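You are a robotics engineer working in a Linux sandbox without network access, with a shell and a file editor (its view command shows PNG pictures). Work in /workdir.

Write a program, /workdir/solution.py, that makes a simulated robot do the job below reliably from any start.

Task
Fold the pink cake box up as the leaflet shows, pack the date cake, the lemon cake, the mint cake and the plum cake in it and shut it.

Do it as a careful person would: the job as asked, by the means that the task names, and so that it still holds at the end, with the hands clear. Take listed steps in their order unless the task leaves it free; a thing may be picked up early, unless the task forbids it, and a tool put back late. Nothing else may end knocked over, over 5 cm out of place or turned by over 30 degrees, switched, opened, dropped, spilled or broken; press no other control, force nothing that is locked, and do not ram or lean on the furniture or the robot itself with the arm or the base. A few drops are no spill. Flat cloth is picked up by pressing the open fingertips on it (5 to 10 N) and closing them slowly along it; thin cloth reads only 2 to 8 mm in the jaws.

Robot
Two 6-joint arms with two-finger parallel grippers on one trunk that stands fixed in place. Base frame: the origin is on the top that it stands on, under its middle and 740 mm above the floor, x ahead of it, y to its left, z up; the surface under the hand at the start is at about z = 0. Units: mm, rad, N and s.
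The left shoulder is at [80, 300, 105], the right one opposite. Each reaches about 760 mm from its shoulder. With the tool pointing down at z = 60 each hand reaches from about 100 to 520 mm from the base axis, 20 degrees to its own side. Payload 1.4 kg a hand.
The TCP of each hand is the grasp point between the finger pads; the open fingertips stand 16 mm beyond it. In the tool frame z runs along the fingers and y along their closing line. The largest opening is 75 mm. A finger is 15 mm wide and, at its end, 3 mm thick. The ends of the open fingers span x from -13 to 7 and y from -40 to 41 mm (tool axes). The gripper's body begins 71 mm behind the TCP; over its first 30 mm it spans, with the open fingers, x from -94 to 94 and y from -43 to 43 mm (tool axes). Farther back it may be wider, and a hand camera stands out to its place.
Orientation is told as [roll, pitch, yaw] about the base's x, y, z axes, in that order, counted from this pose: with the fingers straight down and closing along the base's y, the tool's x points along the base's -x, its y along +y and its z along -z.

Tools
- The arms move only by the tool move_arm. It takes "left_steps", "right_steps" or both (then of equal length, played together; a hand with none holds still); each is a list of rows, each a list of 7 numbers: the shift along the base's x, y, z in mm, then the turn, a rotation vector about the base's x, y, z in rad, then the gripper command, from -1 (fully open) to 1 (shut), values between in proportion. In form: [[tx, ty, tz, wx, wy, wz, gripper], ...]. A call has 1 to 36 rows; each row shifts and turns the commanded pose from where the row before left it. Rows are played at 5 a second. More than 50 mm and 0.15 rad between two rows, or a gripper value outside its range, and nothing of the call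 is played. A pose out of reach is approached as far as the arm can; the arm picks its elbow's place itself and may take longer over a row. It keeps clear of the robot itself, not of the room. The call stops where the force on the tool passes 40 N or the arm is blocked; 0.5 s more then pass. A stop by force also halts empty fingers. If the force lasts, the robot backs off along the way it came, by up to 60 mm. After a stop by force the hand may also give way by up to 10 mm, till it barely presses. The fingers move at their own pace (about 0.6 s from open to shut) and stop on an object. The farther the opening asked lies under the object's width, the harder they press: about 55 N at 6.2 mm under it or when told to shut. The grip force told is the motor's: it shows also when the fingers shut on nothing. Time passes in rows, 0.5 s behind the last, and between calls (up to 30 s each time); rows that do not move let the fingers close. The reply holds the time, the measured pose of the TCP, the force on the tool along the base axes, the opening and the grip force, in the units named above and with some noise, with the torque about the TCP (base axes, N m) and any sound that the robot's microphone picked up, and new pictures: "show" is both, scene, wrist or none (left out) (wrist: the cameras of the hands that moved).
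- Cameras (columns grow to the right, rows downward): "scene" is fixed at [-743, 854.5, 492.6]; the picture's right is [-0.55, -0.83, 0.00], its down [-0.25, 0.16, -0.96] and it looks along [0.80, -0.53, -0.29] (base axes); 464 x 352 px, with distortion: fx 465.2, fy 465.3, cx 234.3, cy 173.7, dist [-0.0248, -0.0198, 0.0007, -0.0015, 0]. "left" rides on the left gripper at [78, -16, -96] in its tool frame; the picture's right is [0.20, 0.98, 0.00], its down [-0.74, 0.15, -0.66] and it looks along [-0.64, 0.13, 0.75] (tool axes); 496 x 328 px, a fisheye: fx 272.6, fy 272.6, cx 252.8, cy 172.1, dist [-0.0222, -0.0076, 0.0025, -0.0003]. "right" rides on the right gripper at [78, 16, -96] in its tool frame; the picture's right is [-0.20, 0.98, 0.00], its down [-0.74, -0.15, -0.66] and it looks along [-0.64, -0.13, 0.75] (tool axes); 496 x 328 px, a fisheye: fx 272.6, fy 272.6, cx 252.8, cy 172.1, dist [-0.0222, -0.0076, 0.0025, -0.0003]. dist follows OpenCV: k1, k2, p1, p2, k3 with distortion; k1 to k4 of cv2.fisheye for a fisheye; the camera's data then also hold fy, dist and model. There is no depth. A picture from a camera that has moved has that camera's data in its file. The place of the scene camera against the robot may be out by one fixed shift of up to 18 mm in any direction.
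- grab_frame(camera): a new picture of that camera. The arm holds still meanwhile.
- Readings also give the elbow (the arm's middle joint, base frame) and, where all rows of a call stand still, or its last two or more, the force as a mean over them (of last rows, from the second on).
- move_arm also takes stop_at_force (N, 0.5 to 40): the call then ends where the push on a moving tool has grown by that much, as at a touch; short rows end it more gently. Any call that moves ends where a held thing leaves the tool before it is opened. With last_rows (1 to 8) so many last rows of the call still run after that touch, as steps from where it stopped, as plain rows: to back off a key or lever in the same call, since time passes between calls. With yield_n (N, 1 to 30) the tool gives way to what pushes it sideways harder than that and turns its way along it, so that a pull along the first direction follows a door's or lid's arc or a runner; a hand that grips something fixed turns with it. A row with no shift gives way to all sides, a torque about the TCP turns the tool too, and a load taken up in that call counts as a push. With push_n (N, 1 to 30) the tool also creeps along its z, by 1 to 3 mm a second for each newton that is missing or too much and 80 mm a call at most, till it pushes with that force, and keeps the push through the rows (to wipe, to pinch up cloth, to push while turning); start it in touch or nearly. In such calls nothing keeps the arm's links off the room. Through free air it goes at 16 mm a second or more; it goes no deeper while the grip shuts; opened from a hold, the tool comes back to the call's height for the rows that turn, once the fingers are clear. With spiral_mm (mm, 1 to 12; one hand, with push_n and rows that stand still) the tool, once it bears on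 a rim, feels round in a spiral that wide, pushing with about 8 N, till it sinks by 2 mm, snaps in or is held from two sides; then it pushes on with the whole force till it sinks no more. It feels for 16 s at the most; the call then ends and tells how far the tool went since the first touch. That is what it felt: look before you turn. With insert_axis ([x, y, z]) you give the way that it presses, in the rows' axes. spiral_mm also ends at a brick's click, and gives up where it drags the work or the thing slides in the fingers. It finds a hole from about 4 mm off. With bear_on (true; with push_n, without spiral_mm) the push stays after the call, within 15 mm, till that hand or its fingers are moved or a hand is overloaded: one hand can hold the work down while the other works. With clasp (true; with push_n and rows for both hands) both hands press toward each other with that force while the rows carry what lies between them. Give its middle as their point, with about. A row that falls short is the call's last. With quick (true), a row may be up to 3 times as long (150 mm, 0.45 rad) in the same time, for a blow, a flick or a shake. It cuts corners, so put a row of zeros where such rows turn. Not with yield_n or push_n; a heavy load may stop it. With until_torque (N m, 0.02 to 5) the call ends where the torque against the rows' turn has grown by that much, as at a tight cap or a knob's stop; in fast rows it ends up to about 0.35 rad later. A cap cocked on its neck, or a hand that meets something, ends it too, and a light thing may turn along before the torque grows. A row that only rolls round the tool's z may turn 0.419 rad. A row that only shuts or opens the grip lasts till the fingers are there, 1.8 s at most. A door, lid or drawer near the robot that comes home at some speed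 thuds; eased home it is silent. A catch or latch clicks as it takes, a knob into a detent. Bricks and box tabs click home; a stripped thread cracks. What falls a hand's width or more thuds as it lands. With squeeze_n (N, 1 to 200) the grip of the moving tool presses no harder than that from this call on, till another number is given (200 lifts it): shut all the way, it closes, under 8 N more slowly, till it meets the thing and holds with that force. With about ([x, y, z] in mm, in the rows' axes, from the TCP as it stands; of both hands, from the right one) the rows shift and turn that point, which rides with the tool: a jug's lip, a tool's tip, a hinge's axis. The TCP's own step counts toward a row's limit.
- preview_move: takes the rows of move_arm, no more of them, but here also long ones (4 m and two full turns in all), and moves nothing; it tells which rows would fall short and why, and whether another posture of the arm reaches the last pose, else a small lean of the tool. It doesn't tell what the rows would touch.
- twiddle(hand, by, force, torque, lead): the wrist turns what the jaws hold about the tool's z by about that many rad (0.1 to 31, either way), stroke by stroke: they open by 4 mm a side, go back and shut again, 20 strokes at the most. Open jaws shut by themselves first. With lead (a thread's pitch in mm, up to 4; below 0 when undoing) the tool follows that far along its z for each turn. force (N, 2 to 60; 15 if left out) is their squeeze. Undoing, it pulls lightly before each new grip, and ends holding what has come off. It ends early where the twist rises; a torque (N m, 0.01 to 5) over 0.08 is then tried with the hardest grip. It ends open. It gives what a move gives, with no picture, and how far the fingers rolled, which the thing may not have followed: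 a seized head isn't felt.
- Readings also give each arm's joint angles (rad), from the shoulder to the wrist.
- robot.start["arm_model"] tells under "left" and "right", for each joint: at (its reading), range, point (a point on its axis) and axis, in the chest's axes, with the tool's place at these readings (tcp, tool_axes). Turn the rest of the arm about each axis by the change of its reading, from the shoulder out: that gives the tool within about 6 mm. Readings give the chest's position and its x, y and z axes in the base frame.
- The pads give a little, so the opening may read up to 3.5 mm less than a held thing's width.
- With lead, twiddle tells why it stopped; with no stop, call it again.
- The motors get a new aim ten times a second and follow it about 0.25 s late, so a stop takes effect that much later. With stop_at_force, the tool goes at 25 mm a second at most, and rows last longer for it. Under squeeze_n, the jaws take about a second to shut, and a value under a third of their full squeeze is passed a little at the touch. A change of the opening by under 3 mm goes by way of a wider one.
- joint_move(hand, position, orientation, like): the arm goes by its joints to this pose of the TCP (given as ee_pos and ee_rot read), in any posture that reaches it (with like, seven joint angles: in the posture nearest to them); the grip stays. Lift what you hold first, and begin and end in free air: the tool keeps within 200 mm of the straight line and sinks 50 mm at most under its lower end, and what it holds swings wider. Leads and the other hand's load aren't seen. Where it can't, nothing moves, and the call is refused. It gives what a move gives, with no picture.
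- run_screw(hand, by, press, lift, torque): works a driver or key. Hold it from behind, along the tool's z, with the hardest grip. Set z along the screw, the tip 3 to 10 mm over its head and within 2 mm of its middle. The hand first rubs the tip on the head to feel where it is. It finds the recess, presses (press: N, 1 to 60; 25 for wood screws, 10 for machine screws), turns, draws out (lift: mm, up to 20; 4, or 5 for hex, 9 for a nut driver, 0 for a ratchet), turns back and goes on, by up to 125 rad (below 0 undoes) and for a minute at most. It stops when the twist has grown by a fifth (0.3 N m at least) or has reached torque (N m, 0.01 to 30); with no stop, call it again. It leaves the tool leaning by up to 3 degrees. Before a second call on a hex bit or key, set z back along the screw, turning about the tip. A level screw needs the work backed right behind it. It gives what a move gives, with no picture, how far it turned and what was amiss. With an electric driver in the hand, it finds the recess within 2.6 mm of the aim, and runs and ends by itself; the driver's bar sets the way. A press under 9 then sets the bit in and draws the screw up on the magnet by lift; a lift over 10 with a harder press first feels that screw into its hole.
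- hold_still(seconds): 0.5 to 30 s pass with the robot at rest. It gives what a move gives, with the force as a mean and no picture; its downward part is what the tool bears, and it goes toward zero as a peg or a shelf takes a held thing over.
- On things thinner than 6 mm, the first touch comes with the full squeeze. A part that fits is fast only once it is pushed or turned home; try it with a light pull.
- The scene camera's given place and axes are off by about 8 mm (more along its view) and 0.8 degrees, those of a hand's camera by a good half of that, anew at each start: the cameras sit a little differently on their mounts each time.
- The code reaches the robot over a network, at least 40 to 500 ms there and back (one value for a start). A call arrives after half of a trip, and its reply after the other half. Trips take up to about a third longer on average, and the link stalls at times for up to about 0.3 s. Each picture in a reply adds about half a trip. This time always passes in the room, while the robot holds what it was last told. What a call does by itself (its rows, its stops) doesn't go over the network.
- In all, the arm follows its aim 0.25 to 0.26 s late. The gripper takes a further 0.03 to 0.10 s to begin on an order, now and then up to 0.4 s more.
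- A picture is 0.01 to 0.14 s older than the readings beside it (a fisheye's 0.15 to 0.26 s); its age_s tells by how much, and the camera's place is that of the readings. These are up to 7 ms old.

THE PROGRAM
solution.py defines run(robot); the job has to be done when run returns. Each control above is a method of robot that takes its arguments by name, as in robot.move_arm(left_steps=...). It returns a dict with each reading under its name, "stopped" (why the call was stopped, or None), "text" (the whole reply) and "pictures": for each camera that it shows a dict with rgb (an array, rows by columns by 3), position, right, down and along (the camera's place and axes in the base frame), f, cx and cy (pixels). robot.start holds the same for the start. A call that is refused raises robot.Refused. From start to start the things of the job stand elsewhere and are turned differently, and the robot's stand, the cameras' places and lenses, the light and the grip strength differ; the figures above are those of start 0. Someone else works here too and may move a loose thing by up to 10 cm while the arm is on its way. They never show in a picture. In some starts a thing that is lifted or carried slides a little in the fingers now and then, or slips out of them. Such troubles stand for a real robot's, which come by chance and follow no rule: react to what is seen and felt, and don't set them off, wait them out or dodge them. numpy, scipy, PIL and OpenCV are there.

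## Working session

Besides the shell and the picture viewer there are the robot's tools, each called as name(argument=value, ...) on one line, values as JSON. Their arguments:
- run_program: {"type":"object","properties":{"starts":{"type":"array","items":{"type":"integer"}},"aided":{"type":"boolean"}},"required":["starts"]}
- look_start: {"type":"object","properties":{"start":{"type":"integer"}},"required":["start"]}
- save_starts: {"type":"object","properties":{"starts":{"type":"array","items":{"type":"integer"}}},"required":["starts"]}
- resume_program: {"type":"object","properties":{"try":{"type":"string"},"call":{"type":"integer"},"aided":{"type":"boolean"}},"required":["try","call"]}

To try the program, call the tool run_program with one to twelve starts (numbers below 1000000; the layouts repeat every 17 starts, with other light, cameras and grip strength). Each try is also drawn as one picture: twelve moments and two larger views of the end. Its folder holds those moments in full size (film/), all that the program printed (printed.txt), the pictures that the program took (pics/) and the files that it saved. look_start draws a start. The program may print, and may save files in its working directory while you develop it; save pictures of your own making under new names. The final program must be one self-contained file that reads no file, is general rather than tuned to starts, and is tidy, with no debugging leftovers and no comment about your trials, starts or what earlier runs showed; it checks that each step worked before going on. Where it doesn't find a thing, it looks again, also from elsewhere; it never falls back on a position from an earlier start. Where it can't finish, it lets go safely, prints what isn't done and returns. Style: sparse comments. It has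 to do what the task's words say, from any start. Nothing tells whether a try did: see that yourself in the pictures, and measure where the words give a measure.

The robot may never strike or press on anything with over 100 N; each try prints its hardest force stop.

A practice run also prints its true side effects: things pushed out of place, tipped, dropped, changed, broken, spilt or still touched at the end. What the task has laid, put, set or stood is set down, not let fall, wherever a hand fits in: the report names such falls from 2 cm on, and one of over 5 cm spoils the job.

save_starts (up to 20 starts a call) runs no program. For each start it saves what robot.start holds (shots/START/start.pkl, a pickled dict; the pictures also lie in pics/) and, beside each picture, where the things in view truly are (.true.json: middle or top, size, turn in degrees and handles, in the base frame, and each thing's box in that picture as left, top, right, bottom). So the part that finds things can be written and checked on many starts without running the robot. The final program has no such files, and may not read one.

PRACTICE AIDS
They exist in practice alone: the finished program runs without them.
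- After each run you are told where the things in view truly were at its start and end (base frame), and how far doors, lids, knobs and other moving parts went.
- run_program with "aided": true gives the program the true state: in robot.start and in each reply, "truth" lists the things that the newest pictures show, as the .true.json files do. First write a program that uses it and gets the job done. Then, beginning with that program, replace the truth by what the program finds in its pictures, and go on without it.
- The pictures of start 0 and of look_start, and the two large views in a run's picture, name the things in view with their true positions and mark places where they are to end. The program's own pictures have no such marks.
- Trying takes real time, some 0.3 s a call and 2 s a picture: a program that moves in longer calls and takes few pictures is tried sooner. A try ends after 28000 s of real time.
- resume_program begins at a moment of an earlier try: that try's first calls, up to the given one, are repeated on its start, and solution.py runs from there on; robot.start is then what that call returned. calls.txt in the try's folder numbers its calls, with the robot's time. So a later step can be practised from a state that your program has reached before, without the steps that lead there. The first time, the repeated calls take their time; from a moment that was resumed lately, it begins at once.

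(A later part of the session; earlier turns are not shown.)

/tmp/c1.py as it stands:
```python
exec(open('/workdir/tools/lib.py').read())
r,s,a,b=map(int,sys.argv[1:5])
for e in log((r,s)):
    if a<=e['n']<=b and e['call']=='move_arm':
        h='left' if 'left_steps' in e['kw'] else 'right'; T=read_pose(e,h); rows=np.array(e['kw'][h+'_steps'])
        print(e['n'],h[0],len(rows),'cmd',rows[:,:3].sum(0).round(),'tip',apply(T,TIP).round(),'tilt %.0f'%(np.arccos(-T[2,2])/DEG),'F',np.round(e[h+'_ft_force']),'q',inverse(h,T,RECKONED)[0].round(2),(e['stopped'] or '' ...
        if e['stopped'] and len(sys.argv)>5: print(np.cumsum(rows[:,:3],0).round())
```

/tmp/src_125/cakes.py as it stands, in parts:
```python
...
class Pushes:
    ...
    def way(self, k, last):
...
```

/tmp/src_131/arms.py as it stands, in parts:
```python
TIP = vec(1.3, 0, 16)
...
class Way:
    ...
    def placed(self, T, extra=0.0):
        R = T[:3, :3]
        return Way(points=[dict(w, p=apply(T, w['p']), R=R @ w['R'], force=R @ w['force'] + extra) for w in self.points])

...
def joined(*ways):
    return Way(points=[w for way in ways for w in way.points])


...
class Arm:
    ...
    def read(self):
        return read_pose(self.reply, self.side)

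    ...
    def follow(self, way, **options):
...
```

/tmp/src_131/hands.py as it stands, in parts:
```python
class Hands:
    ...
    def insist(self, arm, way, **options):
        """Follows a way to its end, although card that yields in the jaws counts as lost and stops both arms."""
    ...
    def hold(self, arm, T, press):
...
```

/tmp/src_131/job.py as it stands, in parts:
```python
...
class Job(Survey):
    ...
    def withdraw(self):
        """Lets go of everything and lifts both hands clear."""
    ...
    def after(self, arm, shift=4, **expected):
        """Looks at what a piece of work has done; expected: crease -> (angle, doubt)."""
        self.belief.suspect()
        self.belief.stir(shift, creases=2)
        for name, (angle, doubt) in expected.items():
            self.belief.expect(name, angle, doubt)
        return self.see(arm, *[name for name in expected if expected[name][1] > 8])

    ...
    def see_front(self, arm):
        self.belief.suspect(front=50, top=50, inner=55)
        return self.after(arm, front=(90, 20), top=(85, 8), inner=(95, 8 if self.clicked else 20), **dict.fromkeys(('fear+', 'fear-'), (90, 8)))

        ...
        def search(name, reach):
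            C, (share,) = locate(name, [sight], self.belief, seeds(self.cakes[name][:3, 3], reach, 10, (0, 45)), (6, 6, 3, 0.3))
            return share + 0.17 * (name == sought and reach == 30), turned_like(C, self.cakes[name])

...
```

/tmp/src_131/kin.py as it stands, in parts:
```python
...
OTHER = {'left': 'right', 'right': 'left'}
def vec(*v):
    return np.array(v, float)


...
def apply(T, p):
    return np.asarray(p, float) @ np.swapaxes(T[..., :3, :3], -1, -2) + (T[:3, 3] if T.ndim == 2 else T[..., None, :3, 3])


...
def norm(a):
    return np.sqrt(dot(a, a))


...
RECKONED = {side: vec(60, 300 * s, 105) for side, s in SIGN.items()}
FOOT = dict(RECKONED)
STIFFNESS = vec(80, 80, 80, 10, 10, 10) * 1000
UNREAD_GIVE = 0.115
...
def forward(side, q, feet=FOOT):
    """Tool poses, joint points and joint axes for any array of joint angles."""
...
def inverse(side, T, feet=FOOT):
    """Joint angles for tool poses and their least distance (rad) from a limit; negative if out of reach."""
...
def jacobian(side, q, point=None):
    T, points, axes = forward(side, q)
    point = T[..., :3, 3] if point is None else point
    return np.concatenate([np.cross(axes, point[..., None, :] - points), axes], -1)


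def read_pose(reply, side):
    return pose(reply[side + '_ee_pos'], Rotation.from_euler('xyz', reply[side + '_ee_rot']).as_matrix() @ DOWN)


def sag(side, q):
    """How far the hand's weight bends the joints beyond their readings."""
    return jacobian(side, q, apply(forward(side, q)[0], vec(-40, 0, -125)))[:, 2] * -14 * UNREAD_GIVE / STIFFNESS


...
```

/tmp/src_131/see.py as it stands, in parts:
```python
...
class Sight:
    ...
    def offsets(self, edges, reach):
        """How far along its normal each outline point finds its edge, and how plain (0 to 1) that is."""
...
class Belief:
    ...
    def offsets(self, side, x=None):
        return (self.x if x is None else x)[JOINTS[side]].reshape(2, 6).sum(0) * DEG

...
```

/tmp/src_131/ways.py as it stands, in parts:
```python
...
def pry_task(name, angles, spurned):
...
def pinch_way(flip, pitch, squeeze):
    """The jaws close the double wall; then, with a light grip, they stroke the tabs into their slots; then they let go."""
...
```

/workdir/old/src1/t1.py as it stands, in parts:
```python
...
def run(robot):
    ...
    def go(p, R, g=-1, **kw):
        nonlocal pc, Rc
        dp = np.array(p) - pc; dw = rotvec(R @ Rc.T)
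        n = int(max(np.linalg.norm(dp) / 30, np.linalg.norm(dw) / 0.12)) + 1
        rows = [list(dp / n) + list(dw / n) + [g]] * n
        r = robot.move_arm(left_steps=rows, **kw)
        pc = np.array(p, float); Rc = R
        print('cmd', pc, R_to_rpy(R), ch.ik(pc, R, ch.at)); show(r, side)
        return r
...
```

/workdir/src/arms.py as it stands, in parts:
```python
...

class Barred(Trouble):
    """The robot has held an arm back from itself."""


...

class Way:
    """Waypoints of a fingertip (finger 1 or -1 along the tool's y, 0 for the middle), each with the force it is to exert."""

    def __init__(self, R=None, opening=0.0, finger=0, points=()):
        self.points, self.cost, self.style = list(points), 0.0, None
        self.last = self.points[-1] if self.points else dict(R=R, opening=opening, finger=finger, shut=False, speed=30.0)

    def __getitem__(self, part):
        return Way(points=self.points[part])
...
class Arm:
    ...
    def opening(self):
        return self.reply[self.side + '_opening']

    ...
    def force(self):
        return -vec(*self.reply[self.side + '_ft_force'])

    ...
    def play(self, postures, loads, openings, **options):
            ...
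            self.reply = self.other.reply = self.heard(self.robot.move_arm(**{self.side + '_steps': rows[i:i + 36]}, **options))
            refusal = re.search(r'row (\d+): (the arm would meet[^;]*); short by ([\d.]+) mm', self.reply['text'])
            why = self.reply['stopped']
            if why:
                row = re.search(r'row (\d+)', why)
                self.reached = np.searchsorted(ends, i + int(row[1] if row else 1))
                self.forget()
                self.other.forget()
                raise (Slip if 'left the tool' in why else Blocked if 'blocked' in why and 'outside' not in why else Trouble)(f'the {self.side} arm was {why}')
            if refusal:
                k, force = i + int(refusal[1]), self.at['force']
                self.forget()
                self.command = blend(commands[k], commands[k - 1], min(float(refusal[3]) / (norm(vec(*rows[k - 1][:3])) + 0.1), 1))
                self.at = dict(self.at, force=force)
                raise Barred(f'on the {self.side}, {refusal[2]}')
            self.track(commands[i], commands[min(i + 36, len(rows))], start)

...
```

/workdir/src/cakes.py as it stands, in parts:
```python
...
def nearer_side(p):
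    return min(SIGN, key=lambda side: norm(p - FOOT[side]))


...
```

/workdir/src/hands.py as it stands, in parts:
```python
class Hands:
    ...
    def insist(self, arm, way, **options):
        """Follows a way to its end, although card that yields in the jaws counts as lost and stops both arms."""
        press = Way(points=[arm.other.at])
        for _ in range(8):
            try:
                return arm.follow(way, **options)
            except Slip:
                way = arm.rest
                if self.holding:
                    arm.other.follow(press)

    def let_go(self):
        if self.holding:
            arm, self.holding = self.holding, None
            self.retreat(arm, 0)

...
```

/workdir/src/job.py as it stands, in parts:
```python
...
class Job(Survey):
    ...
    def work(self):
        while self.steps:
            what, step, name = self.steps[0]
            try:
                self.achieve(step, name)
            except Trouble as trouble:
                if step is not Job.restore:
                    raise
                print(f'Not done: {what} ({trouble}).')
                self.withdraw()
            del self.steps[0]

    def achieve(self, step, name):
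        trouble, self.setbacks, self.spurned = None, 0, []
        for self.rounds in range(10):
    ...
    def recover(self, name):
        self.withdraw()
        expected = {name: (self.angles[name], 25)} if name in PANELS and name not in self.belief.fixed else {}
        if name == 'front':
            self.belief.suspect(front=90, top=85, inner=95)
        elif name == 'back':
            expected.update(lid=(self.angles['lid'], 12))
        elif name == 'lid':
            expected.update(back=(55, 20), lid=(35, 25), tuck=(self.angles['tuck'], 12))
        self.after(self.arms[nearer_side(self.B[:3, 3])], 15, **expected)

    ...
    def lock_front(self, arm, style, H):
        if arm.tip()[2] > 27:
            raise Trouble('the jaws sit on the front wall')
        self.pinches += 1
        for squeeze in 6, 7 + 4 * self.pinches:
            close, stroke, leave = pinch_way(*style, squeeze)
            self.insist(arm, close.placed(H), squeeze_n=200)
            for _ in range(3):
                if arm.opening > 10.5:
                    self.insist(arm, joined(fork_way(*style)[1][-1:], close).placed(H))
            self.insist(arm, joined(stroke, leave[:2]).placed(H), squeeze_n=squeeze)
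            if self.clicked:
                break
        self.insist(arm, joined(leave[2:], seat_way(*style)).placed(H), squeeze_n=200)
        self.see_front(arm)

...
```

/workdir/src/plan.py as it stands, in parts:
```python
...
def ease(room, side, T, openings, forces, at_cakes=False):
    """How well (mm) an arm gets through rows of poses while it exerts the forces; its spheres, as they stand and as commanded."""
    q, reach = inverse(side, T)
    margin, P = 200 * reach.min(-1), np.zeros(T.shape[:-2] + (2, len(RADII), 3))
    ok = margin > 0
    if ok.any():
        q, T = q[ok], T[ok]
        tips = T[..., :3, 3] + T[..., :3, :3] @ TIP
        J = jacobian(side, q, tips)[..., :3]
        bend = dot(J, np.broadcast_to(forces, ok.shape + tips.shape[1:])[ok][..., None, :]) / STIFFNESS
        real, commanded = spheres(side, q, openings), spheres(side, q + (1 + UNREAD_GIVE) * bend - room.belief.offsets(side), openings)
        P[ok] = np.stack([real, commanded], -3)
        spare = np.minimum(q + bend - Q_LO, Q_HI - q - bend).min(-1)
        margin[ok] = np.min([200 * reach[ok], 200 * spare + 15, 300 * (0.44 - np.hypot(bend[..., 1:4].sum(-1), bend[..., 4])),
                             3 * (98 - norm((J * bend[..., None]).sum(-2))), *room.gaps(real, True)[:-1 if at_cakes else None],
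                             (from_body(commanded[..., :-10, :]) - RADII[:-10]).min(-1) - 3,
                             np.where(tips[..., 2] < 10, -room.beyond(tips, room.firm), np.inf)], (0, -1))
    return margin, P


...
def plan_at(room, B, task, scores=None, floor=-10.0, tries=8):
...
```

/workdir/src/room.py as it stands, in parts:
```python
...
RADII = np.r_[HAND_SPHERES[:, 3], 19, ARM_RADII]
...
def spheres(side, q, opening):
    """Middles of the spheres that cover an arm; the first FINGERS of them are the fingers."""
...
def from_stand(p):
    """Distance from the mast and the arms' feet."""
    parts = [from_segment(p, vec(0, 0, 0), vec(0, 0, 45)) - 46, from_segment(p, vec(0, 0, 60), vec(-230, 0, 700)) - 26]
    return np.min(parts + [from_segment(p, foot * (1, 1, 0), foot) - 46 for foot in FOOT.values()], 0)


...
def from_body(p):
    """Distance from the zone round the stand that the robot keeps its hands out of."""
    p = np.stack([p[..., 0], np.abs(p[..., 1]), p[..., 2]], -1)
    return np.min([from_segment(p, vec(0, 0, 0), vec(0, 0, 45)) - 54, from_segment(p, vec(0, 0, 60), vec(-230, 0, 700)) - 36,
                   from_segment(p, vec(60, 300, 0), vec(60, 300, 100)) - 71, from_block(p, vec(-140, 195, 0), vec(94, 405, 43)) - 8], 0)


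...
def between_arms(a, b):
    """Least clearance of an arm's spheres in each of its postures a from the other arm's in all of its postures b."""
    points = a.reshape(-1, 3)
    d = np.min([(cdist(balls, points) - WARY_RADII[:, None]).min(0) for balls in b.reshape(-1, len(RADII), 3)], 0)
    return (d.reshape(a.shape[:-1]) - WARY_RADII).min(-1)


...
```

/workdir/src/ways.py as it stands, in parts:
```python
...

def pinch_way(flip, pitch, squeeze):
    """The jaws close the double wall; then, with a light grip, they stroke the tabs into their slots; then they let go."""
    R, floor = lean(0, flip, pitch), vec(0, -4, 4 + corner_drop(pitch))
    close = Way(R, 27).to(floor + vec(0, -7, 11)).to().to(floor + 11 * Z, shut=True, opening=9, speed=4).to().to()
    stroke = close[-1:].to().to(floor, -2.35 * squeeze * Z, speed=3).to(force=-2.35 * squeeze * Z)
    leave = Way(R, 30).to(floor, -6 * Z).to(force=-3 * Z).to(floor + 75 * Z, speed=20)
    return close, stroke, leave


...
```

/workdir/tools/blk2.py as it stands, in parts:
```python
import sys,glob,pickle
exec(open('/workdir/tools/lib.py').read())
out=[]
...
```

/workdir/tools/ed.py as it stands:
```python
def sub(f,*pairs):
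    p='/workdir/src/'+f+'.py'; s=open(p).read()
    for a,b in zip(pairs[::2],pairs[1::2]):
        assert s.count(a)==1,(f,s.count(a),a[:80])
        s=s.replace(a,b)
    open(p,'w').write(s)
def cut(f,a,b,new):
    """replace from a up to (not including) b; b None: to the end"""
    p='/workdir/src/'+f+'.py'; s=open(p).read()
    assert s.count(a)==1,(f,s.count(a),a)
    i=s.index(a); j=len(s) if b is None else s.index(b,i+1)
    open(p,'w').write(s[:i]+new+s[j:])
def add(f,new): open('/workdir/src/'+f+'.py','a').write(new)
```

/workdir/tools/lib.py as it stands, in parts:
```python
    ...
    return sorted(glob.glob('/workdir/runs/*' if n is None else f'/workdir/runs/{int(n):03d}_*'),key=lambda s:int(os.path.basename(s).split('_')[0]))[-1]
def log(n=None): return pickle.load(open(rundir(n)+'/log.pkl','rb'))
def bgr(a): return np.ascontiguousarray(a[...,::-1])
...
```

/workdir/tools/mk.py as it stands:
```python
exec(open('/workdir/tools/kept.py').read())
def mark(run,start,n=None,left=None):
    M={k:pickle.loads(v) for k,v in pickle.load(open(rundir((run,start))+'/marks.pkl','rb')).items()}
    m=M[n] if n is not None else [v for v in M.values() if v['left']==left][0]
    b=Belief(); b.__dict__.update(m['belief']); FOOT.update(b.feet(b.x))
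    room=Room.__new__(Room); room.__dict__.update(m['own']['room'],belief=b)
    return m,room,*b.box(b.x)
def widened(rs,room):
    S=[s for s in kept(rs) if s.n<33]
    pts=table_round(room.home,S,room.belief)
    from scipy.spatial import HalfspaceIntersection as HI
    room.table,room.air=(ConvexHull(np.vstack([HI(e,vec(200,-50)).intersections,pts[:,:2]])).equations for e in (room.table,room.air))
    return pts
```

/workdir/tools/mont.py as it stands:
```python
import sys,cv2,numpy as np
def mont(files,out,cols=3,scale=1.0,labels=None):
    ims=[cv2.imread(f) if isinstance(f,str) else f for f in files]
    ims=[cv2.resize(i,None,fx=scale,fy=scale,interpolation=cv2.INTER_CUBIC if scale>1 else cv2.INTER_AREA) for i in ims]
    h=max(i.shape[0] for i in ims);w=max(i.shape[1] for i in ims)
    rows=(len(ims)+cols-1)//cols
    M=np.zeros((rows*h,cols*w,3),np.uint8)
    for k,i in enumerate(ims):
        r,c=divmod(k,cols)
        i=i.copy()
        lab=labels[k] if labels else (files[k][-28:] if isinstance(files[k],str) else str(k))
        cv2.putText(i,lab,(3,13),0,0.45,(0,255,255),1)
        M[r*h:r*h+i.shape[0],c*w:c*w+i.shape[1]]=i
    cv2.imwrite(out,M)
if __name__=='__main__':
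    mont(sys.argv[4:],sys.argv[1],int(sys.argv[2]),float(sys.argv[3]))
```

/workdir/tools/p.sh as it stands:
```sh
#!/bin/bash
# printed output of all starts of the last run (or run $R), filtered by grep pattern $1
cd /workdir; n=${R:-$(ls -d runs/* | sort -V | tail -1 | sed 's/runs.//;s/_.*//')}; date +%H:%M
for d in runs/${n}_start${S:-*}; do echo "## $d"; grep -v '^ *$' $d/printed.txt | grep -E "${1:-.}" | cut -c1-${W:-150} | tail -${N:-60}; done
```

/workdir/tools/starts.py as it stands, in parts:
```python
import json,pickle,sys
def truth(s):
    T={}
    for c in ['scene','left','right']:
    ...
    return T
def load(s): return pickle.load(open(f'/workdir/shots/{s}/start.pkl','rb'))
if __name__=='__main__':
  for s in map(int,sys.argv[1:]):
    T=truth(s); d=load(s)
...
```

```bash
cd /workdir; grep -oh "the arm would meet[^;]*" runs/1[23]*/printed.txt | sort | uniq -c; cat > /tmp/e12.py <<'E'
exec(open('/workdir/tools/lib.py').read())
for d in sorted(glob.glob('/workdir/runs/1[23][147]_start*')):
    if "meet the robot's body" not in open(d+'/printed.txt').read() or not os.path.exists(d+'/log.pkl'): continue
    for e in pickle.load(open(d+'/log.pkl','rb')):
        m=re.search(r"row (\d+): the arm would meet the robot's body; short by ([\d.]+)",e['text'])
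        if not m: continue
        h='left' if 'left_steps' in e['kw'] else 'right'; o=OTHER[h]
        def cmd(h):
            q=inverse(h,read_pose(e,h),RECKONED)[0]; w=np.r_[-vec(*e[h+'_ft_force']),-1000*vec(*e[h+'_moment'])]; return q,q+jacobian(h,q)@w/STIFFNESS
        q,qc=cmd(h); P=spheres(h,qc,e[h+'_opening']); g=from_body(P)-RADII; k=g[:-10].argmin(); g2=from_stand(P[-7:])-RADII[-7:]
        O=np.array([spheres(o,x,0) for x in cmd(o)])
        print(d[14:].replace('start',''),e['n'],h[0],'row',m[1],'/',len(e['kw'][h+'_steps']),'gap %.0f sph %d'%(g[k],k),P[k].round(),'arm %.0f/%d'%(g2.min(),g2.argmin()),'other %.0f'%between_arms(P,O),'tip',apply(forward(h,qc)[0],TIP).round(),'o%.0f'%e[h+'_opening'])
E
python3 /tmp/e12.py
```

```text
     67 the arm would meet the other arm
      1 the arm would meet the other arm ['fold_ear', 'insist', 'insist', 'follow', 'play']
      1 the arm would meet the other arm ['fold_flap', 'pry', 'nudge', 'follow', 'play']
      1 the arm would meet the other arm ['fold_flap', 'sweep', 'follow', 'play']
      2 the arm would meet the other arm ['fold_flap', 'sweep', 'settle', 'follow', 'play']
      1 the arm would meet the other arm ['fold_front', 'roll_front', 'lock_front', 'insist', 'insist', 'follow', 'play']
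      4 the arm would meet the other arm ['shut', 'follow', 'play']
      2 the arm would meet the other arm ['shut', 'tuck_in', 'insist', 'insist', 'follow', 'play']
     68 the arm would meet the robot's body
      4 the arm would meet the robot's body ['fold_back', 'insist', 'insist', 'follow', 'play']
      3 the arm would meet the robot's body ['fold_ear', 'insist', 'insist', 'follow', 'play']
     11 the arm would meet the robot's body ['fold_flap', 'pry', 'begin', 'hold', 'follow', 'play']
      3 the arm would meet the robot's body ['fold_flap', 'pry', 'nudge', 'follow', 'play']
      3 the arm would meet the robot's body ['fold_flap', 'sweep', 'follow', 'play']
      1 the arm would meet the robot's body ['fold_flap', 'sweep', 'settle', 'follow', 'play']
124_23 174 l row 14 / 33 gap -2 sph 19 [139. 306. 138.] arm 139/5 other 54 tip [217. 299.  26.] o2
124_26 342 l row 12 / 14 gap 8 sph 19 [ 83. 160.  29.] arm 72/5 other 72 tip [122.  60. -55.] o0
124_28 252 l row 12 / 14 gap -5 sph 14 [68. 21. 67.] arm 54/6 other 108 tip [ 93.  56. -48.] o0
124_28 270 l row 2 / 9 gap -3 sph 14 [69. 10. 78.] arm 57/6 other 74 tip [ 94.  37. -39.] o0
124_28 342 l row 11 / 11 gap 2 sph 19 [ 19.  37. 135.] arm 12/3 other 100 tip [121. -44.  92.] o0
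124_28 344 l row 10 / 10 gap -3 sph 19 [ 29.  24. 116.] arm 21/2 other 83 tip [135. -52.  75.] o0
124_28 348 l row 13 / 13 gap 8 sph 19 [ 35.  33. 123.] arm 14/2 other 90 tip [139. -47.  85.] o0
124_28 349 l row 1 / 30 gap 6 sph 18 [ 32.   4. 135.] arm 12/2 other 93 tip [135. -44.  78.] o0
124_28 358 l row 10 / 10 gap -0 sph 19 [ 25.  33. 120.] arm 21/2 other 91 tip [127. -42.  69.] o0
124_28 360 l row 5 / 7 gap 6 sph 19 [ 25.  11. 167.] arm 44/3 other 81 tip [132. -66. 132.] o0
124_28 362 l row 5 / 6 gap 0 sph 19 [ 27.   1. 150.] arm 34/2 other 71 tip [130. -80. 112.] o0
124_28 364 l row 5 / 5 gap -2 sph 19 [ 32.  20. 118.] arm 19/2 other 78 tip [137. -56.  76.] o0
124_28 368 l row 12 / 12 gap -5 sph 19 [ 30.  24. 108.] arm 19/2 other 84 tip [135. -54.  70.] o0
124_28 369 l row 1 / 29 gap -4 sph 19 [ 32.  22. 108.] arm 20/2 other 82 tip [138. -58.  72.] o0
124_28 378 l row 15 / 15 gap 3 sph 19 [ 32.  28. 122.] arm 15/2 other 88 tip [134. -53.  80.] o0
124_28 382 l row 10 / 10 gap 2 sph 19 [ 33.  30. 109.] arm 17/2 other 88 tip [139. -49.  72.] o0
124_28 383 l row 1 / 29 gap -3 sph 19 [ 30.  28. 103.] arm 14/2 other 89 tip [136. -51.  66.] o0
124_29 268 l row 12 / 14 gap 13 sph 19 [ 79. 155.  29.] arm 76/5 other 80 tip [122.  51. -48.] o0
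124_30 243 r row 12 / 14 gap -3 sph 15 [49. 60. 41.] arm 51/5 other 76 tip [119.  48. -59.] o0
127_34 292 l row 12 / 13 gap -0 sph 19 [ 50. 169.  48.] arm 70/6 other 34 tip [139.  99. -29.] o0
127_36 150 l row 4 / 31 gap 4 sph 6 [ 89. 188.  59.] arm 84/6 other 114 tip [107. 164.  56.] o56
127_36 312 l row 10 / 14 gap -7 sph 12 [68.  8. 71.] arm 56/5 other 189 tip [ 91. -27. -20.] o0
127_36 314 l row 1 / 9 gap -7 sph 12 [68.  7. 70.] arm 55/5 other 189 tip [ 91. -27. -20.] o0
127_36 324 l row 11 / 14 gap 1 sph 14 [74. 23. 71.] arm 59/6 other 240 tip [ 82.  59. -46.] o0
127_36 339 l row 1 / 8 gap 3 sph 14 [76. 18. 75.] arm 60/6 other 77 tip [ 86.  50. -43.] o0
127_41 272 l row 12 / 14 gap -6 sph 19 [106. 178.  28.] arm 112/5 other 119 tip [104.  64. -47.] o0
127_48 216 r row 5 / 11 gap 16 sph 11 [ 47. 159.  67.] arm 39/6 other 24 tip [ 98. 110.  15.] o0
127_48 233 r row 4 / 11 gap 22 sph 14 [ 56. 181. 103.] arm 35/6 other 11 tip [124. 112.  28.] o0
127_55 479 l row 2 / 3 gap 5 sph 15 [ 22.  53. 118.] arm 16/6 other 69 tip [95. 58. 20.] o0
127_66 294 r row 12 / 14 gap -19 sph 15 [26. 55. 49.] arm 41/5 other 76 tip [ 97.  50. -51.] o0
131_170 362 l row 8 / 9 gap 1 sph 14 [ 10.  56. 120.] arm 34/6 other 94 tip [25. 98.  6.] o0
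131_170 372 l row 9 / 9 gap 2 sph 11 [28. 56. 85.] arm 54/6 other 79 tip [27. 91.  5.] o0
131_170 388 l row 9 / 9 gap 4 sph 19 [ 56. 207.  92.] arm 38/6 other 89 tip [ 43. 107.  -1.] o0
131_174 84 l row 12 / 14 gap -11 sph 19 [138. 287.  58.] arm 95/5 other 174 tip [225. 210. -15.] o0
131_174 99 l row 2 / 8 gap -10 sph 19 [138. 284.  57.] arm 96/5 other 113 tip [224. 206. -15.] o0
131_174 295 l row 10 / 14 gap 0 sph 5 [57. 23. 85.] arm 85/6 other 102 tip [85.  5.  4.] o0
131_174 297 l row 1 / 9 gap -2 sph 5 [55. 25. 83.] arm 84/6 other 102 tip [82.  7.  2.] o0
131_174 303 l row 10 / 14 gap -0 sph 5 [58. 34. 72.] arm 83/6 other 106 tip [ 86.  24. -10.] o0
131_174 305 l row 1 / 8 gap -1 sph 5 [56. 40. 67.] arm 80/6 other 115 tip [ 82.  32. -16.] o0
131_174 311 l row 8 / 14 gap -2 sph 11 [48. 39. 80.] arm 84/6 other 105 tip [79. -1.  8.] o0
131_174 313 l row 1 / 9 gap -3 sph 5 [53. 25. 84.] arm 83/6 other 111 tip [80.  6.  3.] o0
131_174 319 l row 8 / 14 gap -2 sph 5 [55. 26. 82.] arm 83/6 other 109 tip [83.  9.  0.] o0
131_174 321 l row 1 / 9 gap -2 sph 11 [49. 38. 78.] arm 84/6 other 108 tip [81.  1.  6.] o0
131_174 335 l row 10 / 14 gap -1 sph 5 [59. 31. 73.] arm 85/6 other 154 tip [86. 18. -9.] o0
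131_174 337 l row 1 / 8 gap -1 sph 5 [59. 31. 73.] arm 85/6 other 156 tip [85. 17. -9.] o0
131_176 256 l row 1 / 1 gap -1 sph 1 [43. 45. 60.] arm 26/6 other 32 tip [52. 39. 44.] o0
131_176 288 l row 2 / 14 gap 4 sph 6 [60. 19. 52.] arm 105/6 other 152 tip [59. 19. 46.] o0
131_176 299 l row 2 / 14 gap 1 sph 6 [57.  2. 64.] arm 105/5 other 153 tip [56.  2. 58.] o0
131_176 306 l row 2 / 14 gap 5 sph 6 [60. 17. 59.] arm 108/6 other 156 tip [59. 16. 53.] o0
131_177 257 l row 12 / 14 gap -7 sph 19 [108. 181.  27.] arm 111/5 other 121 tip [110.  71. -55.] o0
```

```bash
cd /workdir; sed -n 88,170p src/kin.py; cat > /tmp/e13.py <<'E'
exec(open('/workdir/tools/mk.py').read())
m,room,B,angles=mark(131,174,n=291)
print(FOOT,room.belief.offsets('left'))
task=pry_task('tuck',angles,[]); p=plan_at(room,B,task); print(p.score,p.way.cost,apply(p.hold,TIP),p.hold[:3,:3])
h='left'; q=inverse(h,p.hold)[0]; J=jacobian(h,q,apply(p.hold,TIP))[:,:3]
for F in (0*Z,task.press*Z,B[:3,:3]@task.press):
    qc=q+(1+UNREAD_GIVE)*(J@F)/STIFFNESS-room.belief.offsets(h); P=spheres(h,qc,0); g=(from_body(P)-RADII)[:-10]
    print(F,g.min(),g.argmin(),apply(forward(h,qc)[0],TIP),apply(forward(h,qc-sag(h,q),RECKONED)[0],TIP))
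E
python3 /tmp/e13.py
```

```text
    return np.einsum('...i,...i', a, b)


def norm(a):
    return np.sqrt(dot(a, a))


Q_LO = vec(-2.58, -1.535, 0.30, -1.535, 0.035, -2.059)
Q_HI = vec(3.01, 2.059, 3.054, 1.535, 3.106, 2.059)
UPPER, FORE, FORE_RISE, WRIST, HAND, HAND_OFFSET = 264.0, 245.0, 60.0, 74.0, 166.3, 44.0
# Where the arms' feet stand by the robot's own reckoning, and by what the cameras have told so far
RECKONED = {side: vec(60, 300 * s, 105) for side, s in SIGN.items()}
FOOT = dict(RECKONED)
STIFFNESS = vec(80, 80, 80, 10, 10, 10) * 1000
UNREAD_GIVE = 0.115
FRICTION_LAG = vec(0.4, 0.65, 0.65, 0.45, 0.5, 0.45) * DEG


def forward(side, q, feet=FOOT):
    """Tool poses, joint points and joint axes for any array of joint angles."""
    s = SIGN[side]
    q = np.moveaxis(np.asarray(q, float), -1, 0)[..., None]
    out = np.cos(q[0]) * X - s * np.sin(q[0]) * Y
    across = np.cos(q[0]) * Y + s * np.sin(q[0]) * X

    def link(angle):
        return np.sin(angle) * out + np.cos(angle) * Z

    fore, last = q[1] + q[2], q[1] + q[2] + q[3]
    shoulder = feet[side] + 20 * out
    elbow = shoulder + UPPER * link(q[1])
    wrist = elbow + FORE * link(fore) + FORE_RISE * link(fore - np.pi / 2)
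    hand = wrist + WRIST * link(last)
    up = link(last - np.pi / 2)
    z = np.sin(q[4]) * link(last) - s * np.cos(q[4]) * across
    level = s * np.cos(q[4]) * link(last) + np.sin(q[4]) * across
    x = -np.cos(q[5]) * up - s * np.sin(q[5]) * level
    y = np.cos(q[5]) * level - s * np.sin(q[5]) * up
    T = np.zeros(z.shape[:-1] + (4, 4))
    T[..., :3, :] = np.stack([x, y, z, hand + HAND * z + HAND_OFFSET * x], -1)
    T[..., 3, 3] = 1
    return (T, np.stack([shoulder - 20 * out, shoulder, elbow, wrist, hand, hand], -2),
            np.stack([0 * z - s * Z, across, across, across, s * up, -s * z], -2))


def inverse(side, T, feet=FOOT):
    """Joint angles for tool poses and their least distance (rad) from a limit; negative if out of reach."""
    s = SIGN[side]
    x, y, z, p = np.moveaxis(T[..., :3, :], -1, 0)
    hand = p - HAND * z - HAND_OFFSET * x - feet[side]
    az = np.arctan2(hand[..., 1], hand[..., 0])
    cos, sin = np.cos(az)[..., None], np.sin(az)[..., None]
    out, across = cos * X + sin * Y, cos * Y - sin * X
    pitch = np.pi / 2 - np.arctan2(dot(z, out), -z[..., 2])
    swing = np.arcsin(np.clip(dot(z, across), -1, 1))
    up = out * np.sin(pitch)[..., None] + Z * np.cos(pitch)[..., None]
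    roll = np.arctan2(dot(y, up), -dot(x, up))
    r, h = dot(hand, out) - 20 - WRIST * np.cos(pitch), hand[..., 2] + WRIST * np.sin(pitch)
    fore, d = np.hypot(FORE, FORE_RISE), np.hypot(r, h)
    bend = np.arccos(np.clip((d * d - UPPER ** 2 - fore ** 2) / (2 * UPPER * fore), -1, 0.98))
    q2 = np.arctan2(r, h) - np.arctan2(fore * np.sin(bend), UPPER + fore * np.cos(bend))
    q3 = bend + np.arctan2(FORE_RISE, FORE)
    q = np.stack([-s * az, q2, q3, pitch - q2 - q3 + np.pi / 2, np.pi / 2 + s * swing, -s * roll], -1)
    return q, np.minimum(np.minimum(q - Q_LO, Q_HI - q).min(-1), (UPPER + fore - 6 - d) / 50)


def jacobian(side, q, point=None):
    T, points, axes = forward(side, q)
    point = T[..., :3, 3] if point is None else point
    return np.concatenate([np.cross(axes, point[..., None, :] - points), axes], -1)


def read_pose(reply, side):
    return pose(reply[side + '_ee_pos'], Rotation.from_euler('xyz', reply[side + '_ee_rot']).as_matrix() @ DOWN)


def sag(side, q):
    """How far the hand's weight bends the joints beyond their readings."""
    return jacobian(side, q, apply(forward(side, q)[0], vec(-40, 0, -125)))[:, 2] * -14 * UNREAD_GIVE / STIFFNESS


def climb(score, start, spread, rounds=9, tries=400, keep=12):
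    """Random search that narrows round by round; score takes rows of values and the width of the search (1 at first)."""
{'left': array([ 86.73, 299.9 , 102.23]), 'right': array([  41.52, -299.52,  116.31])} [ 0.01 -0.01  0.01  0.1   0.02  0.01]Traceback (most recent call last):
  File "/tmp/e13.py", line 4, in <module>
    task=pry_task('tuck',angles,[]); p=plan_at(room,B,task); print(p.score,p.way.cost,apply(p.hold,TIP),p.hold[:3,:3])
                                                                           ^^^^^^^^^^
AttributeError: 'NoneType' object has no attribute 'cost'
```

```bash
cd /workdir; cat > /tmp/ed2.py <<'E'
exec(open('/workdir/tools/ed.py').read())
sub('plan','''        real, commanded = spheres(side, q, openings), spheres(side, q + (1 + UNREAD_GIVE) * bend - room.belief.offsets(side), openings)
''','''        aim = q + (1 + UNREAD_GIVE) * bend - room.belief.offsets(side)
        real, commanded = spheres(side, q, openings), spheres(side, aim, openings) + RECKONED[side] - FOOT[side]
''')
sub('arms','''class Barred(Trouble):''','''class Overload(Trouble):
    """The force on a hand has passed the robot's limit."""


class Barred(Trouble):''',
'''                raise (Slip if 'left the tool' in why else Blocked if 'blocked' in why and 'outside' not in why else Trouble)(f'the {self.side} arm was {why}')
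''','''                raise next((kind for words, kind in STOPS.items() if words in why), Trouble)(f'the {self.side} arm was {why}')
''','''class Way:''','''STOPS = {'left the tool': Slip, 'passed its limit': Overload, 'outside': Trouble, 'blocked': Blocked}


class Way:''')
sub('hands','''        """Follows a way to its end, although card that yields in the jaws counts as lost and stops both arms."""''',
'''        """Follows a way to its end, although both arms are stopped by card that yields in the jaws or by a press that reads too hard."""''',
'''                way = arm.rest
                if self.holding:
                    arm.other.follow(press)
''','''                way = arm.rest
            except Overload:
                if max(norm(w['force']) for w in way.points) < 20:
                    raise
                way = Way(points=[dict(w, force=0.7 * w['force']) for w in arm.rest.points])
            if self.holding:
                arm.other.follow(press)
''')
sub('job','''        self.withdraw()
        expected = {name''','''        self.withdraw()
        arm = self.arms[nearer_side(self.B[:3, 3])]
        if name == 'front' and self.pinches:
            return self.see_front(arm)
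        expected = {name''','''        self.after(self.arms[nearer_side(self.B[:3, 3])], 15, **expected)''','''        self.after(arm, 15, **expected)''',
'''        for squeeze in 6, 7 + 4 * self.pinches:
            close, stroke, leave = pinch_way(*style, squeeze)
''','''        close, _, leave = pinch_way(*style)
        for harder in 0, 1 + 4 * self.pinches:
''','''            self.insist(arm, joined(stroke, leave[:2]).placed(H), squeeze_n=squeeze)
''','''            squeeze = 6 if self.clicked else 6 + harder
            self.insist(arm, joined(pinch_way(*style, squeeze)[1], leave[:2]).placed(H), squeeze_n=squeeze)
''')
sub('ways','def pinch_way(flip, pitch, squeeze):','def pinch_way(flip, pitch, squeeze=6):')
E
python3 /tmp/ed2.py; for s in 171 180 179; do echo == $s; R=131 S=$s N=900 W=190 tools/p.sh | grep -B4 "TROUBLE.*stopped" | grep -v "^--\|TROUBLE"; done; for s in 170 176; do echo == $s; R=131 S=$s N=900 W=150 tools/p.sh | grep -B9 "TROUBLE.*plainly" | grep -v "^--"; done;  R=131 S=186 N=900 W=150 tools/p.sh | grep -B5 -A8 "TROUBLE.*board";  R=131 S=182 N=900 W=150 tools/p.sh | grep -B5 -A8 "TROUBLE.*missed"
```

```text
== 171
   #71 see r 0.86 h0.7 (316,194,13) d(3,-2,0.2)
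   #75 see r 0.89 h0.8 (316,193,13) d(4,-3,0.0) side- 4(-1~2)
   #79 see r 0.89 h0.8 (316,193,13) d(4,-3,0.0) side- 11(-1~2)
   #81 stopped in row 5 (left hand): the force on the tool passed its limit at 40 N (the readings are from after the stop)
   #86 see l 0.71 h0.5 (316,196,13) d(-2,7,0.6) side+ 79(+8~1) side- 10(+3~2)
  plan pry 17s (312,202,14) right z[-0.5  0.1 -0.9] x[ 0.9  0.1 -0.5] 12 8 hold [ 0. 24.]
   #90 see r 0.87 h0.7 (316,196,13) d(-3,-0,1.0) side+ 79(+7~1)
   #93 stopped in row 6 (right hand): the arm was blocked (hand on something outside)
== 180
   #363 see l 0.80 h0.3 (323,264,49) d(-2,4,-0.4)
  plan pry 19s (319,265,49) right z[ 0.2  0.1 -1. ] x[ 1.  -0.   0.2] 12 7 hold [-212.   -0.]
   #367 see r 0.84 h0.4 (323,263,49) d(-0,4,0.3)
   #369 stopped in row 6 (right hand): the arm was blocked (hand on something outside)
== 179
   #40 see l 0.89 h0.6 (318,141,5) d(3,3,-0.3) side+ 6(-1~3)
   #44 see l 0.88 h0.6 (318,141,5) d(4,2,-0.2) side+ 25(-3~2)
   #48 see l 0.92 h0.3 (318,142,5) d(3,0,-0.4)
   #49 stopped in row 13 (left hand): the force on the tool passed its limit at 40 N (the readings are from after the stop)
== 170
   #442 see l 0.71 h0.5 (407,-6,-10) d(4,-1,-0.6) back -0(+34~2)?
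 again fold_back back #442 t1218 cpu202 
  plan fold_back 9s (411,-7,-11) right 20 (40, 38) 50 -3 hold [30. 50.]
   #446 see r 0.18 h1.9 (406,-4,-11) d(5,-2,0.4)
   #448 see r 0.44 h3.1 (406,-4,-11) d(5,-2,0.4)
   #450 see r 0.47 h6.9 (406,-4,-11) d(5,-2,0.4)
   #452 see r 0.51 h19.1 (406,-4,-11) d(5,-2,0.4)
   #454 see r 0.51 h25.4 (406,-4,-11) d(5,-2,0.4)
   #456 see r 0.39 h28.5 (406,-3,-11) d(5,-3,0.4)
  TROUBLE #457 the box is not seen plainly ['fold_back', 'begin', 'arrive', 'see', 'see']
== 176
  TROUBLE #189 the left arm was stopped in row 8 (left hand): the force on the tool passed its limit at 4 ['fold_front', 'roll_front', 'lock_front', '
   #194 see l 0.66 h0.4 (227,88,18) d(1,-4,0.3) front 90(-24~2) top 80(-25~20) inner 99(-79~20) fear+ 90(-23~3) fear- 90(-19~2)
  plan roll_front 0s (229,85,18) left 0 -15 18 hold [-28. -26.]
   #198 see l 0.49 h1.4 (227,88,18) d(1,-4,0.3) front 90(-24~2) top 80(-25~20) inner 99(-79~20) fear+ 90(-23~3) fear- 90(-19~2)
   #200 see l 0.44 h2.6 (227,88,18) d(1,-4,0.3) front 90(-24~2) top 80(-25~20) inner 99(-79~20) fear+ 90(-23~3) fear- 90(-19~2)
   #202 see l 0.61 h6.8 (227,88,18) d(1,-4,0.3) front 90(-24~3) top 80(-25~20) inner 99(-79~20) fear+ 90(-23~4) fear- 90(-19~4)
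   #204 see l 0.55 h17.4 (227,88,18) d(1,-4,0.3) front 90(-24~7) top 80(-25~21) inner 99(-79~21) fear+ 90(-23~7) fear- 90(-19~7)
   #206 see l 0.59 h23.0 (227,88,18) d(1,-4,0.3) front 90(-24~11) top 80(-25~23) inner 99(-79~23) fear+ 90(-23~12) fear- 90(-19~11)
   #208 see l 0.53 h27.6 (227,88,18) d(1,-4,0.3) front 90(-24~17) top 80(-25~26) inner 99(-79~26) fear+ 90(-23~17) fear- 90(-19~17)
  TROUBLE #209 the box is not seen plainly ['fold_front', 'roll_front', 'begin', 'arrive', 'see', 'see']
   #369 cake lemon (353,134,34) z3 in(29,32,0) true [349. 133.  52.] -146.0 3
   #371 see l 0.71 h0.1 (350,90,34) d(-1,3,0.4)
   #371 cake lemon (357,137,35) z-1 in(36,33,0) true [361. 137.   3.] -145.0 
 again pack 1 #371 t1039 cpu118 
DONE pack 1 #371 t1039 cpu118 {'bear+': 94, 'back': 43, 'wing+': 96, 'bear-': 94, 'wing-': 89, 'lid': 9, 'tuck': 82}
  TROUBLE #379 the cake board is not to be seen ['pack', 'bring_nearer', 'find_board', 'find_board']
   #384 see l 0.81 h0.3 (350,90,34) d(2,3,0.1)
  board #386 guess (726,127,38) seen (724,124,37) true [727.0, 123.0] -142.0
  push (724,124,37) -> (669,96,53) at [93. 44.] f [-5.1 -0.6 -3.8] 6 z [ 0.9 -0.1 -0.5] x [-0.1 -1.  -0. ] cost 273>92 5s
  board #393 guess (680,102,50) seen (671,96,55) true [673.0, 95.0] -124.0
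   #395 see l 0.67 h1.1 (350,90,34) d(-1,2,-0.5)
   #395 cake date (662,158,-25) z8  true [662. 158.   9.] -121.0 
   #395 cake mint (689,31,60) z6  true [688.  35.   9.] -120.0 
   #395 cake plum (741,105,51) z4  true [738. 109.   9.] -132.0 
  carry date left (29,-32,-0) tilt 30
   #359 see l 0.00 h1.4 (379,166,38) d(1,-1,0.4)
   #359 cake date (588,313,79) z12  true [594. 312.   9.] -103.0 
   #359 cake mint (654,198,76) z5  true [653. 199.   9.] -103.0 
   #359 cake plum (681,285,64) z4  true [680. 285.   9.] -115.0 
  TROUBLE #360 the date cake was missed ['pack', 'carry', 'carry']
   #365 see l 0.89 h0.3 (379,166,38) d(0,-1,0.3)
  carry date left (29,-32,0) tilt 30
   #367 see l 0.00 h1.4 (379,166,38) d(0,-1,0.3)
   #367 cake date (600,284,77) z11  true [607. 282.   9.] -104.0 
   #367 cake mint (655,198,77) z4  true [653. 199.   9.] -103.0 
   #367 cake plum (682,285,65) z4  true [680. 285.   9.] -115.0 
 again pack 2 #367 t1042 cpu105 
   #369 see l 0.00 h1.8 (379,166,38) d(0,-1,0.3)
```

```bash
cd /workdir; python3 /tmp/c1.py 131 171 66 94; R=131 S=171 N=900 W=150 tools/p.sh | grep -A3 "#79 see\|#93 st";  python3 /tmp/c1.py 131 179 45 50; R=131 S=179 N=900 W=150 tools/p.sh | grep -A4 "#49 st"; python3 /tmp/c1.py 131 180 366 370; python3 /tmp/c1.py 131 182 357 362; python3 tools/v.py 131 170 442 446 448 450 452 454
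```

```text
66 r 7 cmd [ -6.  30. 146.] tip [285. 172.  78.] tilt 28 F [-0. -1. -2.] q [0.91 0.92 0.76 1.24 1.14 1.14] 
67 r 10 cmd [ -53. -182.   62.] tip [238. -15. 144.] tilt 12 F [1. 1. 2.] q [ 0.99  0.23  1.42  1.29  1.52 -0.06] 
68 l 10 cmd [ -11. -102.   -8.] tip [314. 215.  65.] tilt 21 F [-2.  1. -1.] q [ 0.12  0.24  1.78  1.21  1.22 -0.21] 
69 l 14 cmd [ 19.  -6. -97.] tip [314. 215.   2.] tilt 21 F [-1.  7. 24.] q [ 0.12  0.3   1.97  0.95  1.22 -0.2 ] 
70 r 7 cmd [108.  83. -73.] tip [348.  64.  78.] tilt 31 F [-1. -2. -0.] q [1.   0.52 1.33 0.92 1.97 0.62] 
72 r 9 cmd [ -3. -24. -88.] tip [351.  48.   6.] tilt 30 F [-1.  1.  8.] q [0.98 0.56 1.54 0.7  1.97 0.62] 
73 r 6 cmd [-20. 114.  46.] tip [343.  79.   9.] tilt 30 F [ 4. -9.  3.] q [1.02 0.6  1.47 0.7  1.96 0.66] 
74 r 21 cmd [  22. -104.   47.] tip [349.  55.  72.] tilt 30 F [1. 2. 0.] q [0.99 0.52 1.34 0.93 1.97 0.63] 
76 r 9 cmd [ -3. -11. -93.] tip [351.  48.   5.] tilt 29 F [-1.  1.  8.] q [0.98 0.57 1.54 0.71 1.97 0.61] 
77 r 6 cmd [-18. 114.  46.] tip [344.  78.   9.] tilt 30 F [ 3. -9.  2.] q [1.02 0.61 1.45 0.72 1.95 0.65] 
78 r 21 cmd [  21. -103.   48.] tip [350.  56.  72.] tilt 30 F [-0. -0. -2.] q [0.99 0.53 1.33 0.94 1.98 0.63] 
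80 r 9 cmd [ -3. -11. -94.] tip [351.  47.   6.] tilt 29 F [-0.  1.  8.] q [0.97 0.56 1.54 0.7  1.96 0.61] 
81 r 6 cmd [-18. 114.  47.] tip [345.  70.   7.] tilt 30 F [-1. -1. -0.] q [1.01 0.61 1.46 0.73 1.97 0.65] stopped in row 5 (left hand): the force 
82 r 5 cmd [ 0.  0. 65.] tip [347.  71.  66.] tilt 30 F [-0.  0. -1.] q [1.01 0.57 1.28 0.94 1.97 0.65] 
83 l 5 cmd [ 6. -0. 62.] tip [320. 213.  60.] tilt 22 F [-1. -0. -1.] q [ 0.11  0.25  1.79  1.17  1.2  -0.2 ] 
84 l 4 cmd [74. 85. 28.] tip [394. 302.  84.] tilt 10 F [ 1. -1.  0.] q [ 0.    0.24  1.64  1.09  1.58 -0.  ] 
85 r 6 cmd [-98. -90.  66.] tip [242. -11. 136.] tilt 12 F [1. 1. 1.] q [ 0.99  0.25  1.42  1.27  1.52 -0.04] 
87 l 5 cmd [-93. -78. -27.] tip [305. 224.  64.] tilt 21 F [-0.  0.  1.] q [ 0.09  0.19  1.85  1.18  1.21 -0.22] 
88 l 14 cmd [ 27.  -8. -96.] tip [306. 223.   2.] tilt 21 F [-2.  7. 25.] q [ 0.09  0.27  2.    0.95  1.22 -0.22] 
89 r 6 cmd [ 98.  85. -68.] tip [343.  63.  75.] tilt 30 F [-1. -3. -2.] q [1.01 0.53 1.31 0.95 1.98 0.63] 
91 r 1 cmd [  5. -15.   0.] tip [349.  53.  67.] tilt 30 F [1. 3. 1.] q [0.99 0.52 1.36 0.91 1.97 0.61] 
92 r 9 cmd [ -8.  -2. -80.] tip [345.  54.   6.] tilt 30 F [0. 0. 4.] q [0.99 0.55 1.56 0.68 1.97 0.61] 
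93 r 6 cmd [-17. 111.  46.] tip [340.  67.   7.] tilt 30 F [0. 0. 0.] q [1.03 0.6  1.47 0.74 1.99 0.63] stopped in row 6 (right hand): the arm w
94 r 5 cmd [ 0.  0. 66.] tip [343.  75.  65.] tilt 31 F [ 1. -1. -1.] q [1.02 0.56 1.3  0.92 1.98 0.63] 
   #79 see r 0.89 h0.8 (316,193,13) d(4,-3,0.0) side- 11(-1~2)
   #81 stopped in row 5 (left hand): the force on the tool passed its limit at 40 N (the readings are from after the stop)
  TROUBLE #81 the right arm was stopped in row 5 (left hand): the force on the tool passed its limit at  ['fold_flap', 'pry', 'nudge', 'follow', 'play
   #86 see l 0.71 h0.5 (316,196,13) d(-2,7,0.6) side+ 79(+8~1) side- 10(+3~2)
--
   #93 stopped in row 6 (right hand): the arm was blocked (hand on something outside)
  TROUBLE #93 the right arm was stopped in row 6 (right hand): the arm was blocked (hand on something ou ['fold_flap', 'pry', 'nudge', 'follow', 'play
   #98 see l 0.73 h0.5 (315,196,14) d(-3,7,-0.3) side+ 78(+8~1) side- 10(+4~2)
  plan pry 4s (311,202,14) right z[-0.3  0.  -1. ] x[ 1.   0.  -0.3] 12 8 hold [ 0. 24.]
45 r 9 cmd [  2.  21. 154.] tip [310. 124.  67.] tilt 26 F [-2. -1. -0.] q [0.81 0.79 1.03 1.14 1.14 1.13] 
46 r 9 cmd [ -26. -182.   66.] tip [293. -56. 138.] tilt 11 F [-0.  2.  0.] q [ 0.8   0.25  1.41  1.29  1.55 -0.03] 
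47 l 4 cmd [  56. -143.  -17.] tip [359. 153.  64.] tilt 5 F [-3.  2. -1.] q [ 0.48  0.5   1.4   1.32  1.6  -0.02] 
49 l 19 cmd [-12.   3.   8.] tip [348. 156.   6.] tilt 4 F [-0. -0.  0.] q [ 0.48  0.49  1.64  1.08  1.59 -0.02] stopped in row 13 (left hand): the force
50 l 6 cmd [ 1. -1. 66.] tip [347. 155.  65.] tilt 4 F [-1. -0. -1.] q [ 0.48  0.45  1.47  1.3   1.58 -0.02] 
   #49 stopped in row 13 (left hand): the force on the tool passed its limit at 40 N (the readings are from after the stop)
  TROUBLE #49 the left arm was stopped in row 13 (left hand): the force on the tool passed its limit at  ['fold_flap', 'sweep', 'begin', 'arrange', 'a
   #54 see l 0.93 h0.8 (309,149,6) d(5,2,-0.3) side+ 25(-3~3)
   #56 see l 0.92 h0.3 (309,149,6) d(3,0,-0.6)
  slide (312,149,5) -> (305,152,6)
366 r 17 cmd [-20.  55. -32.] tip [75.  6. 72.] tilt 14 F [ 2. -0.  0.] q [1.24 0.01 2.02 1.08 1.32 2.03] 
368 r 9 cmd [ 13.  -2. -75.] tip [82.  4.  8.] tilt 14 F [ 1. -2.  9.] q [1.22 0.11 2.19 0.82 1.34 2.  ] 
369 r 6 cmd [64. 95. 52.] tip [94. 14.  8.] tilt 13 F [-0.  1.  0.] q [1.2  0.16 2.12 0.86 1.35 1.99] stopped in row 6 (right hand): the arm w
370 r 5 cmd [-0. -0. 62.] tip [99. 20. 67.] tilt 12 F [-1.  1. -0.] q [1.2  0.07 1.97 1.06 1.36 1.99] 
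358 l 15 cmd [170. 177.  -6.] tip [599. 312.  91.] tilt 32 F [-1. -1.  0.] q [-0.04  0.72  0.97  0.91  1.45 -0.27] 
360 l 14 cmd [ -7.  -5. -73.] tip [598. 304.  35.] tilt 33 F [-2.  0.  3.] q [-0.02  0.68  1.27  0.62  1.49 -0.19] 
361 l 7 cmd [ 7. -9. 49.] tip [599. 299.  65.] tilt 31 F [-1.  1. -0.] q [-0.01  0.71  1.09  0.8   1.5  -0.18] 
362 r 4 cmd [-3. -0. 10.] tip [191.  13. 177.] tilt 52 F [ 1. -1. -1.] q [ 1.53 -0.22  2.01  0.66  2.22 -0.26] 
```

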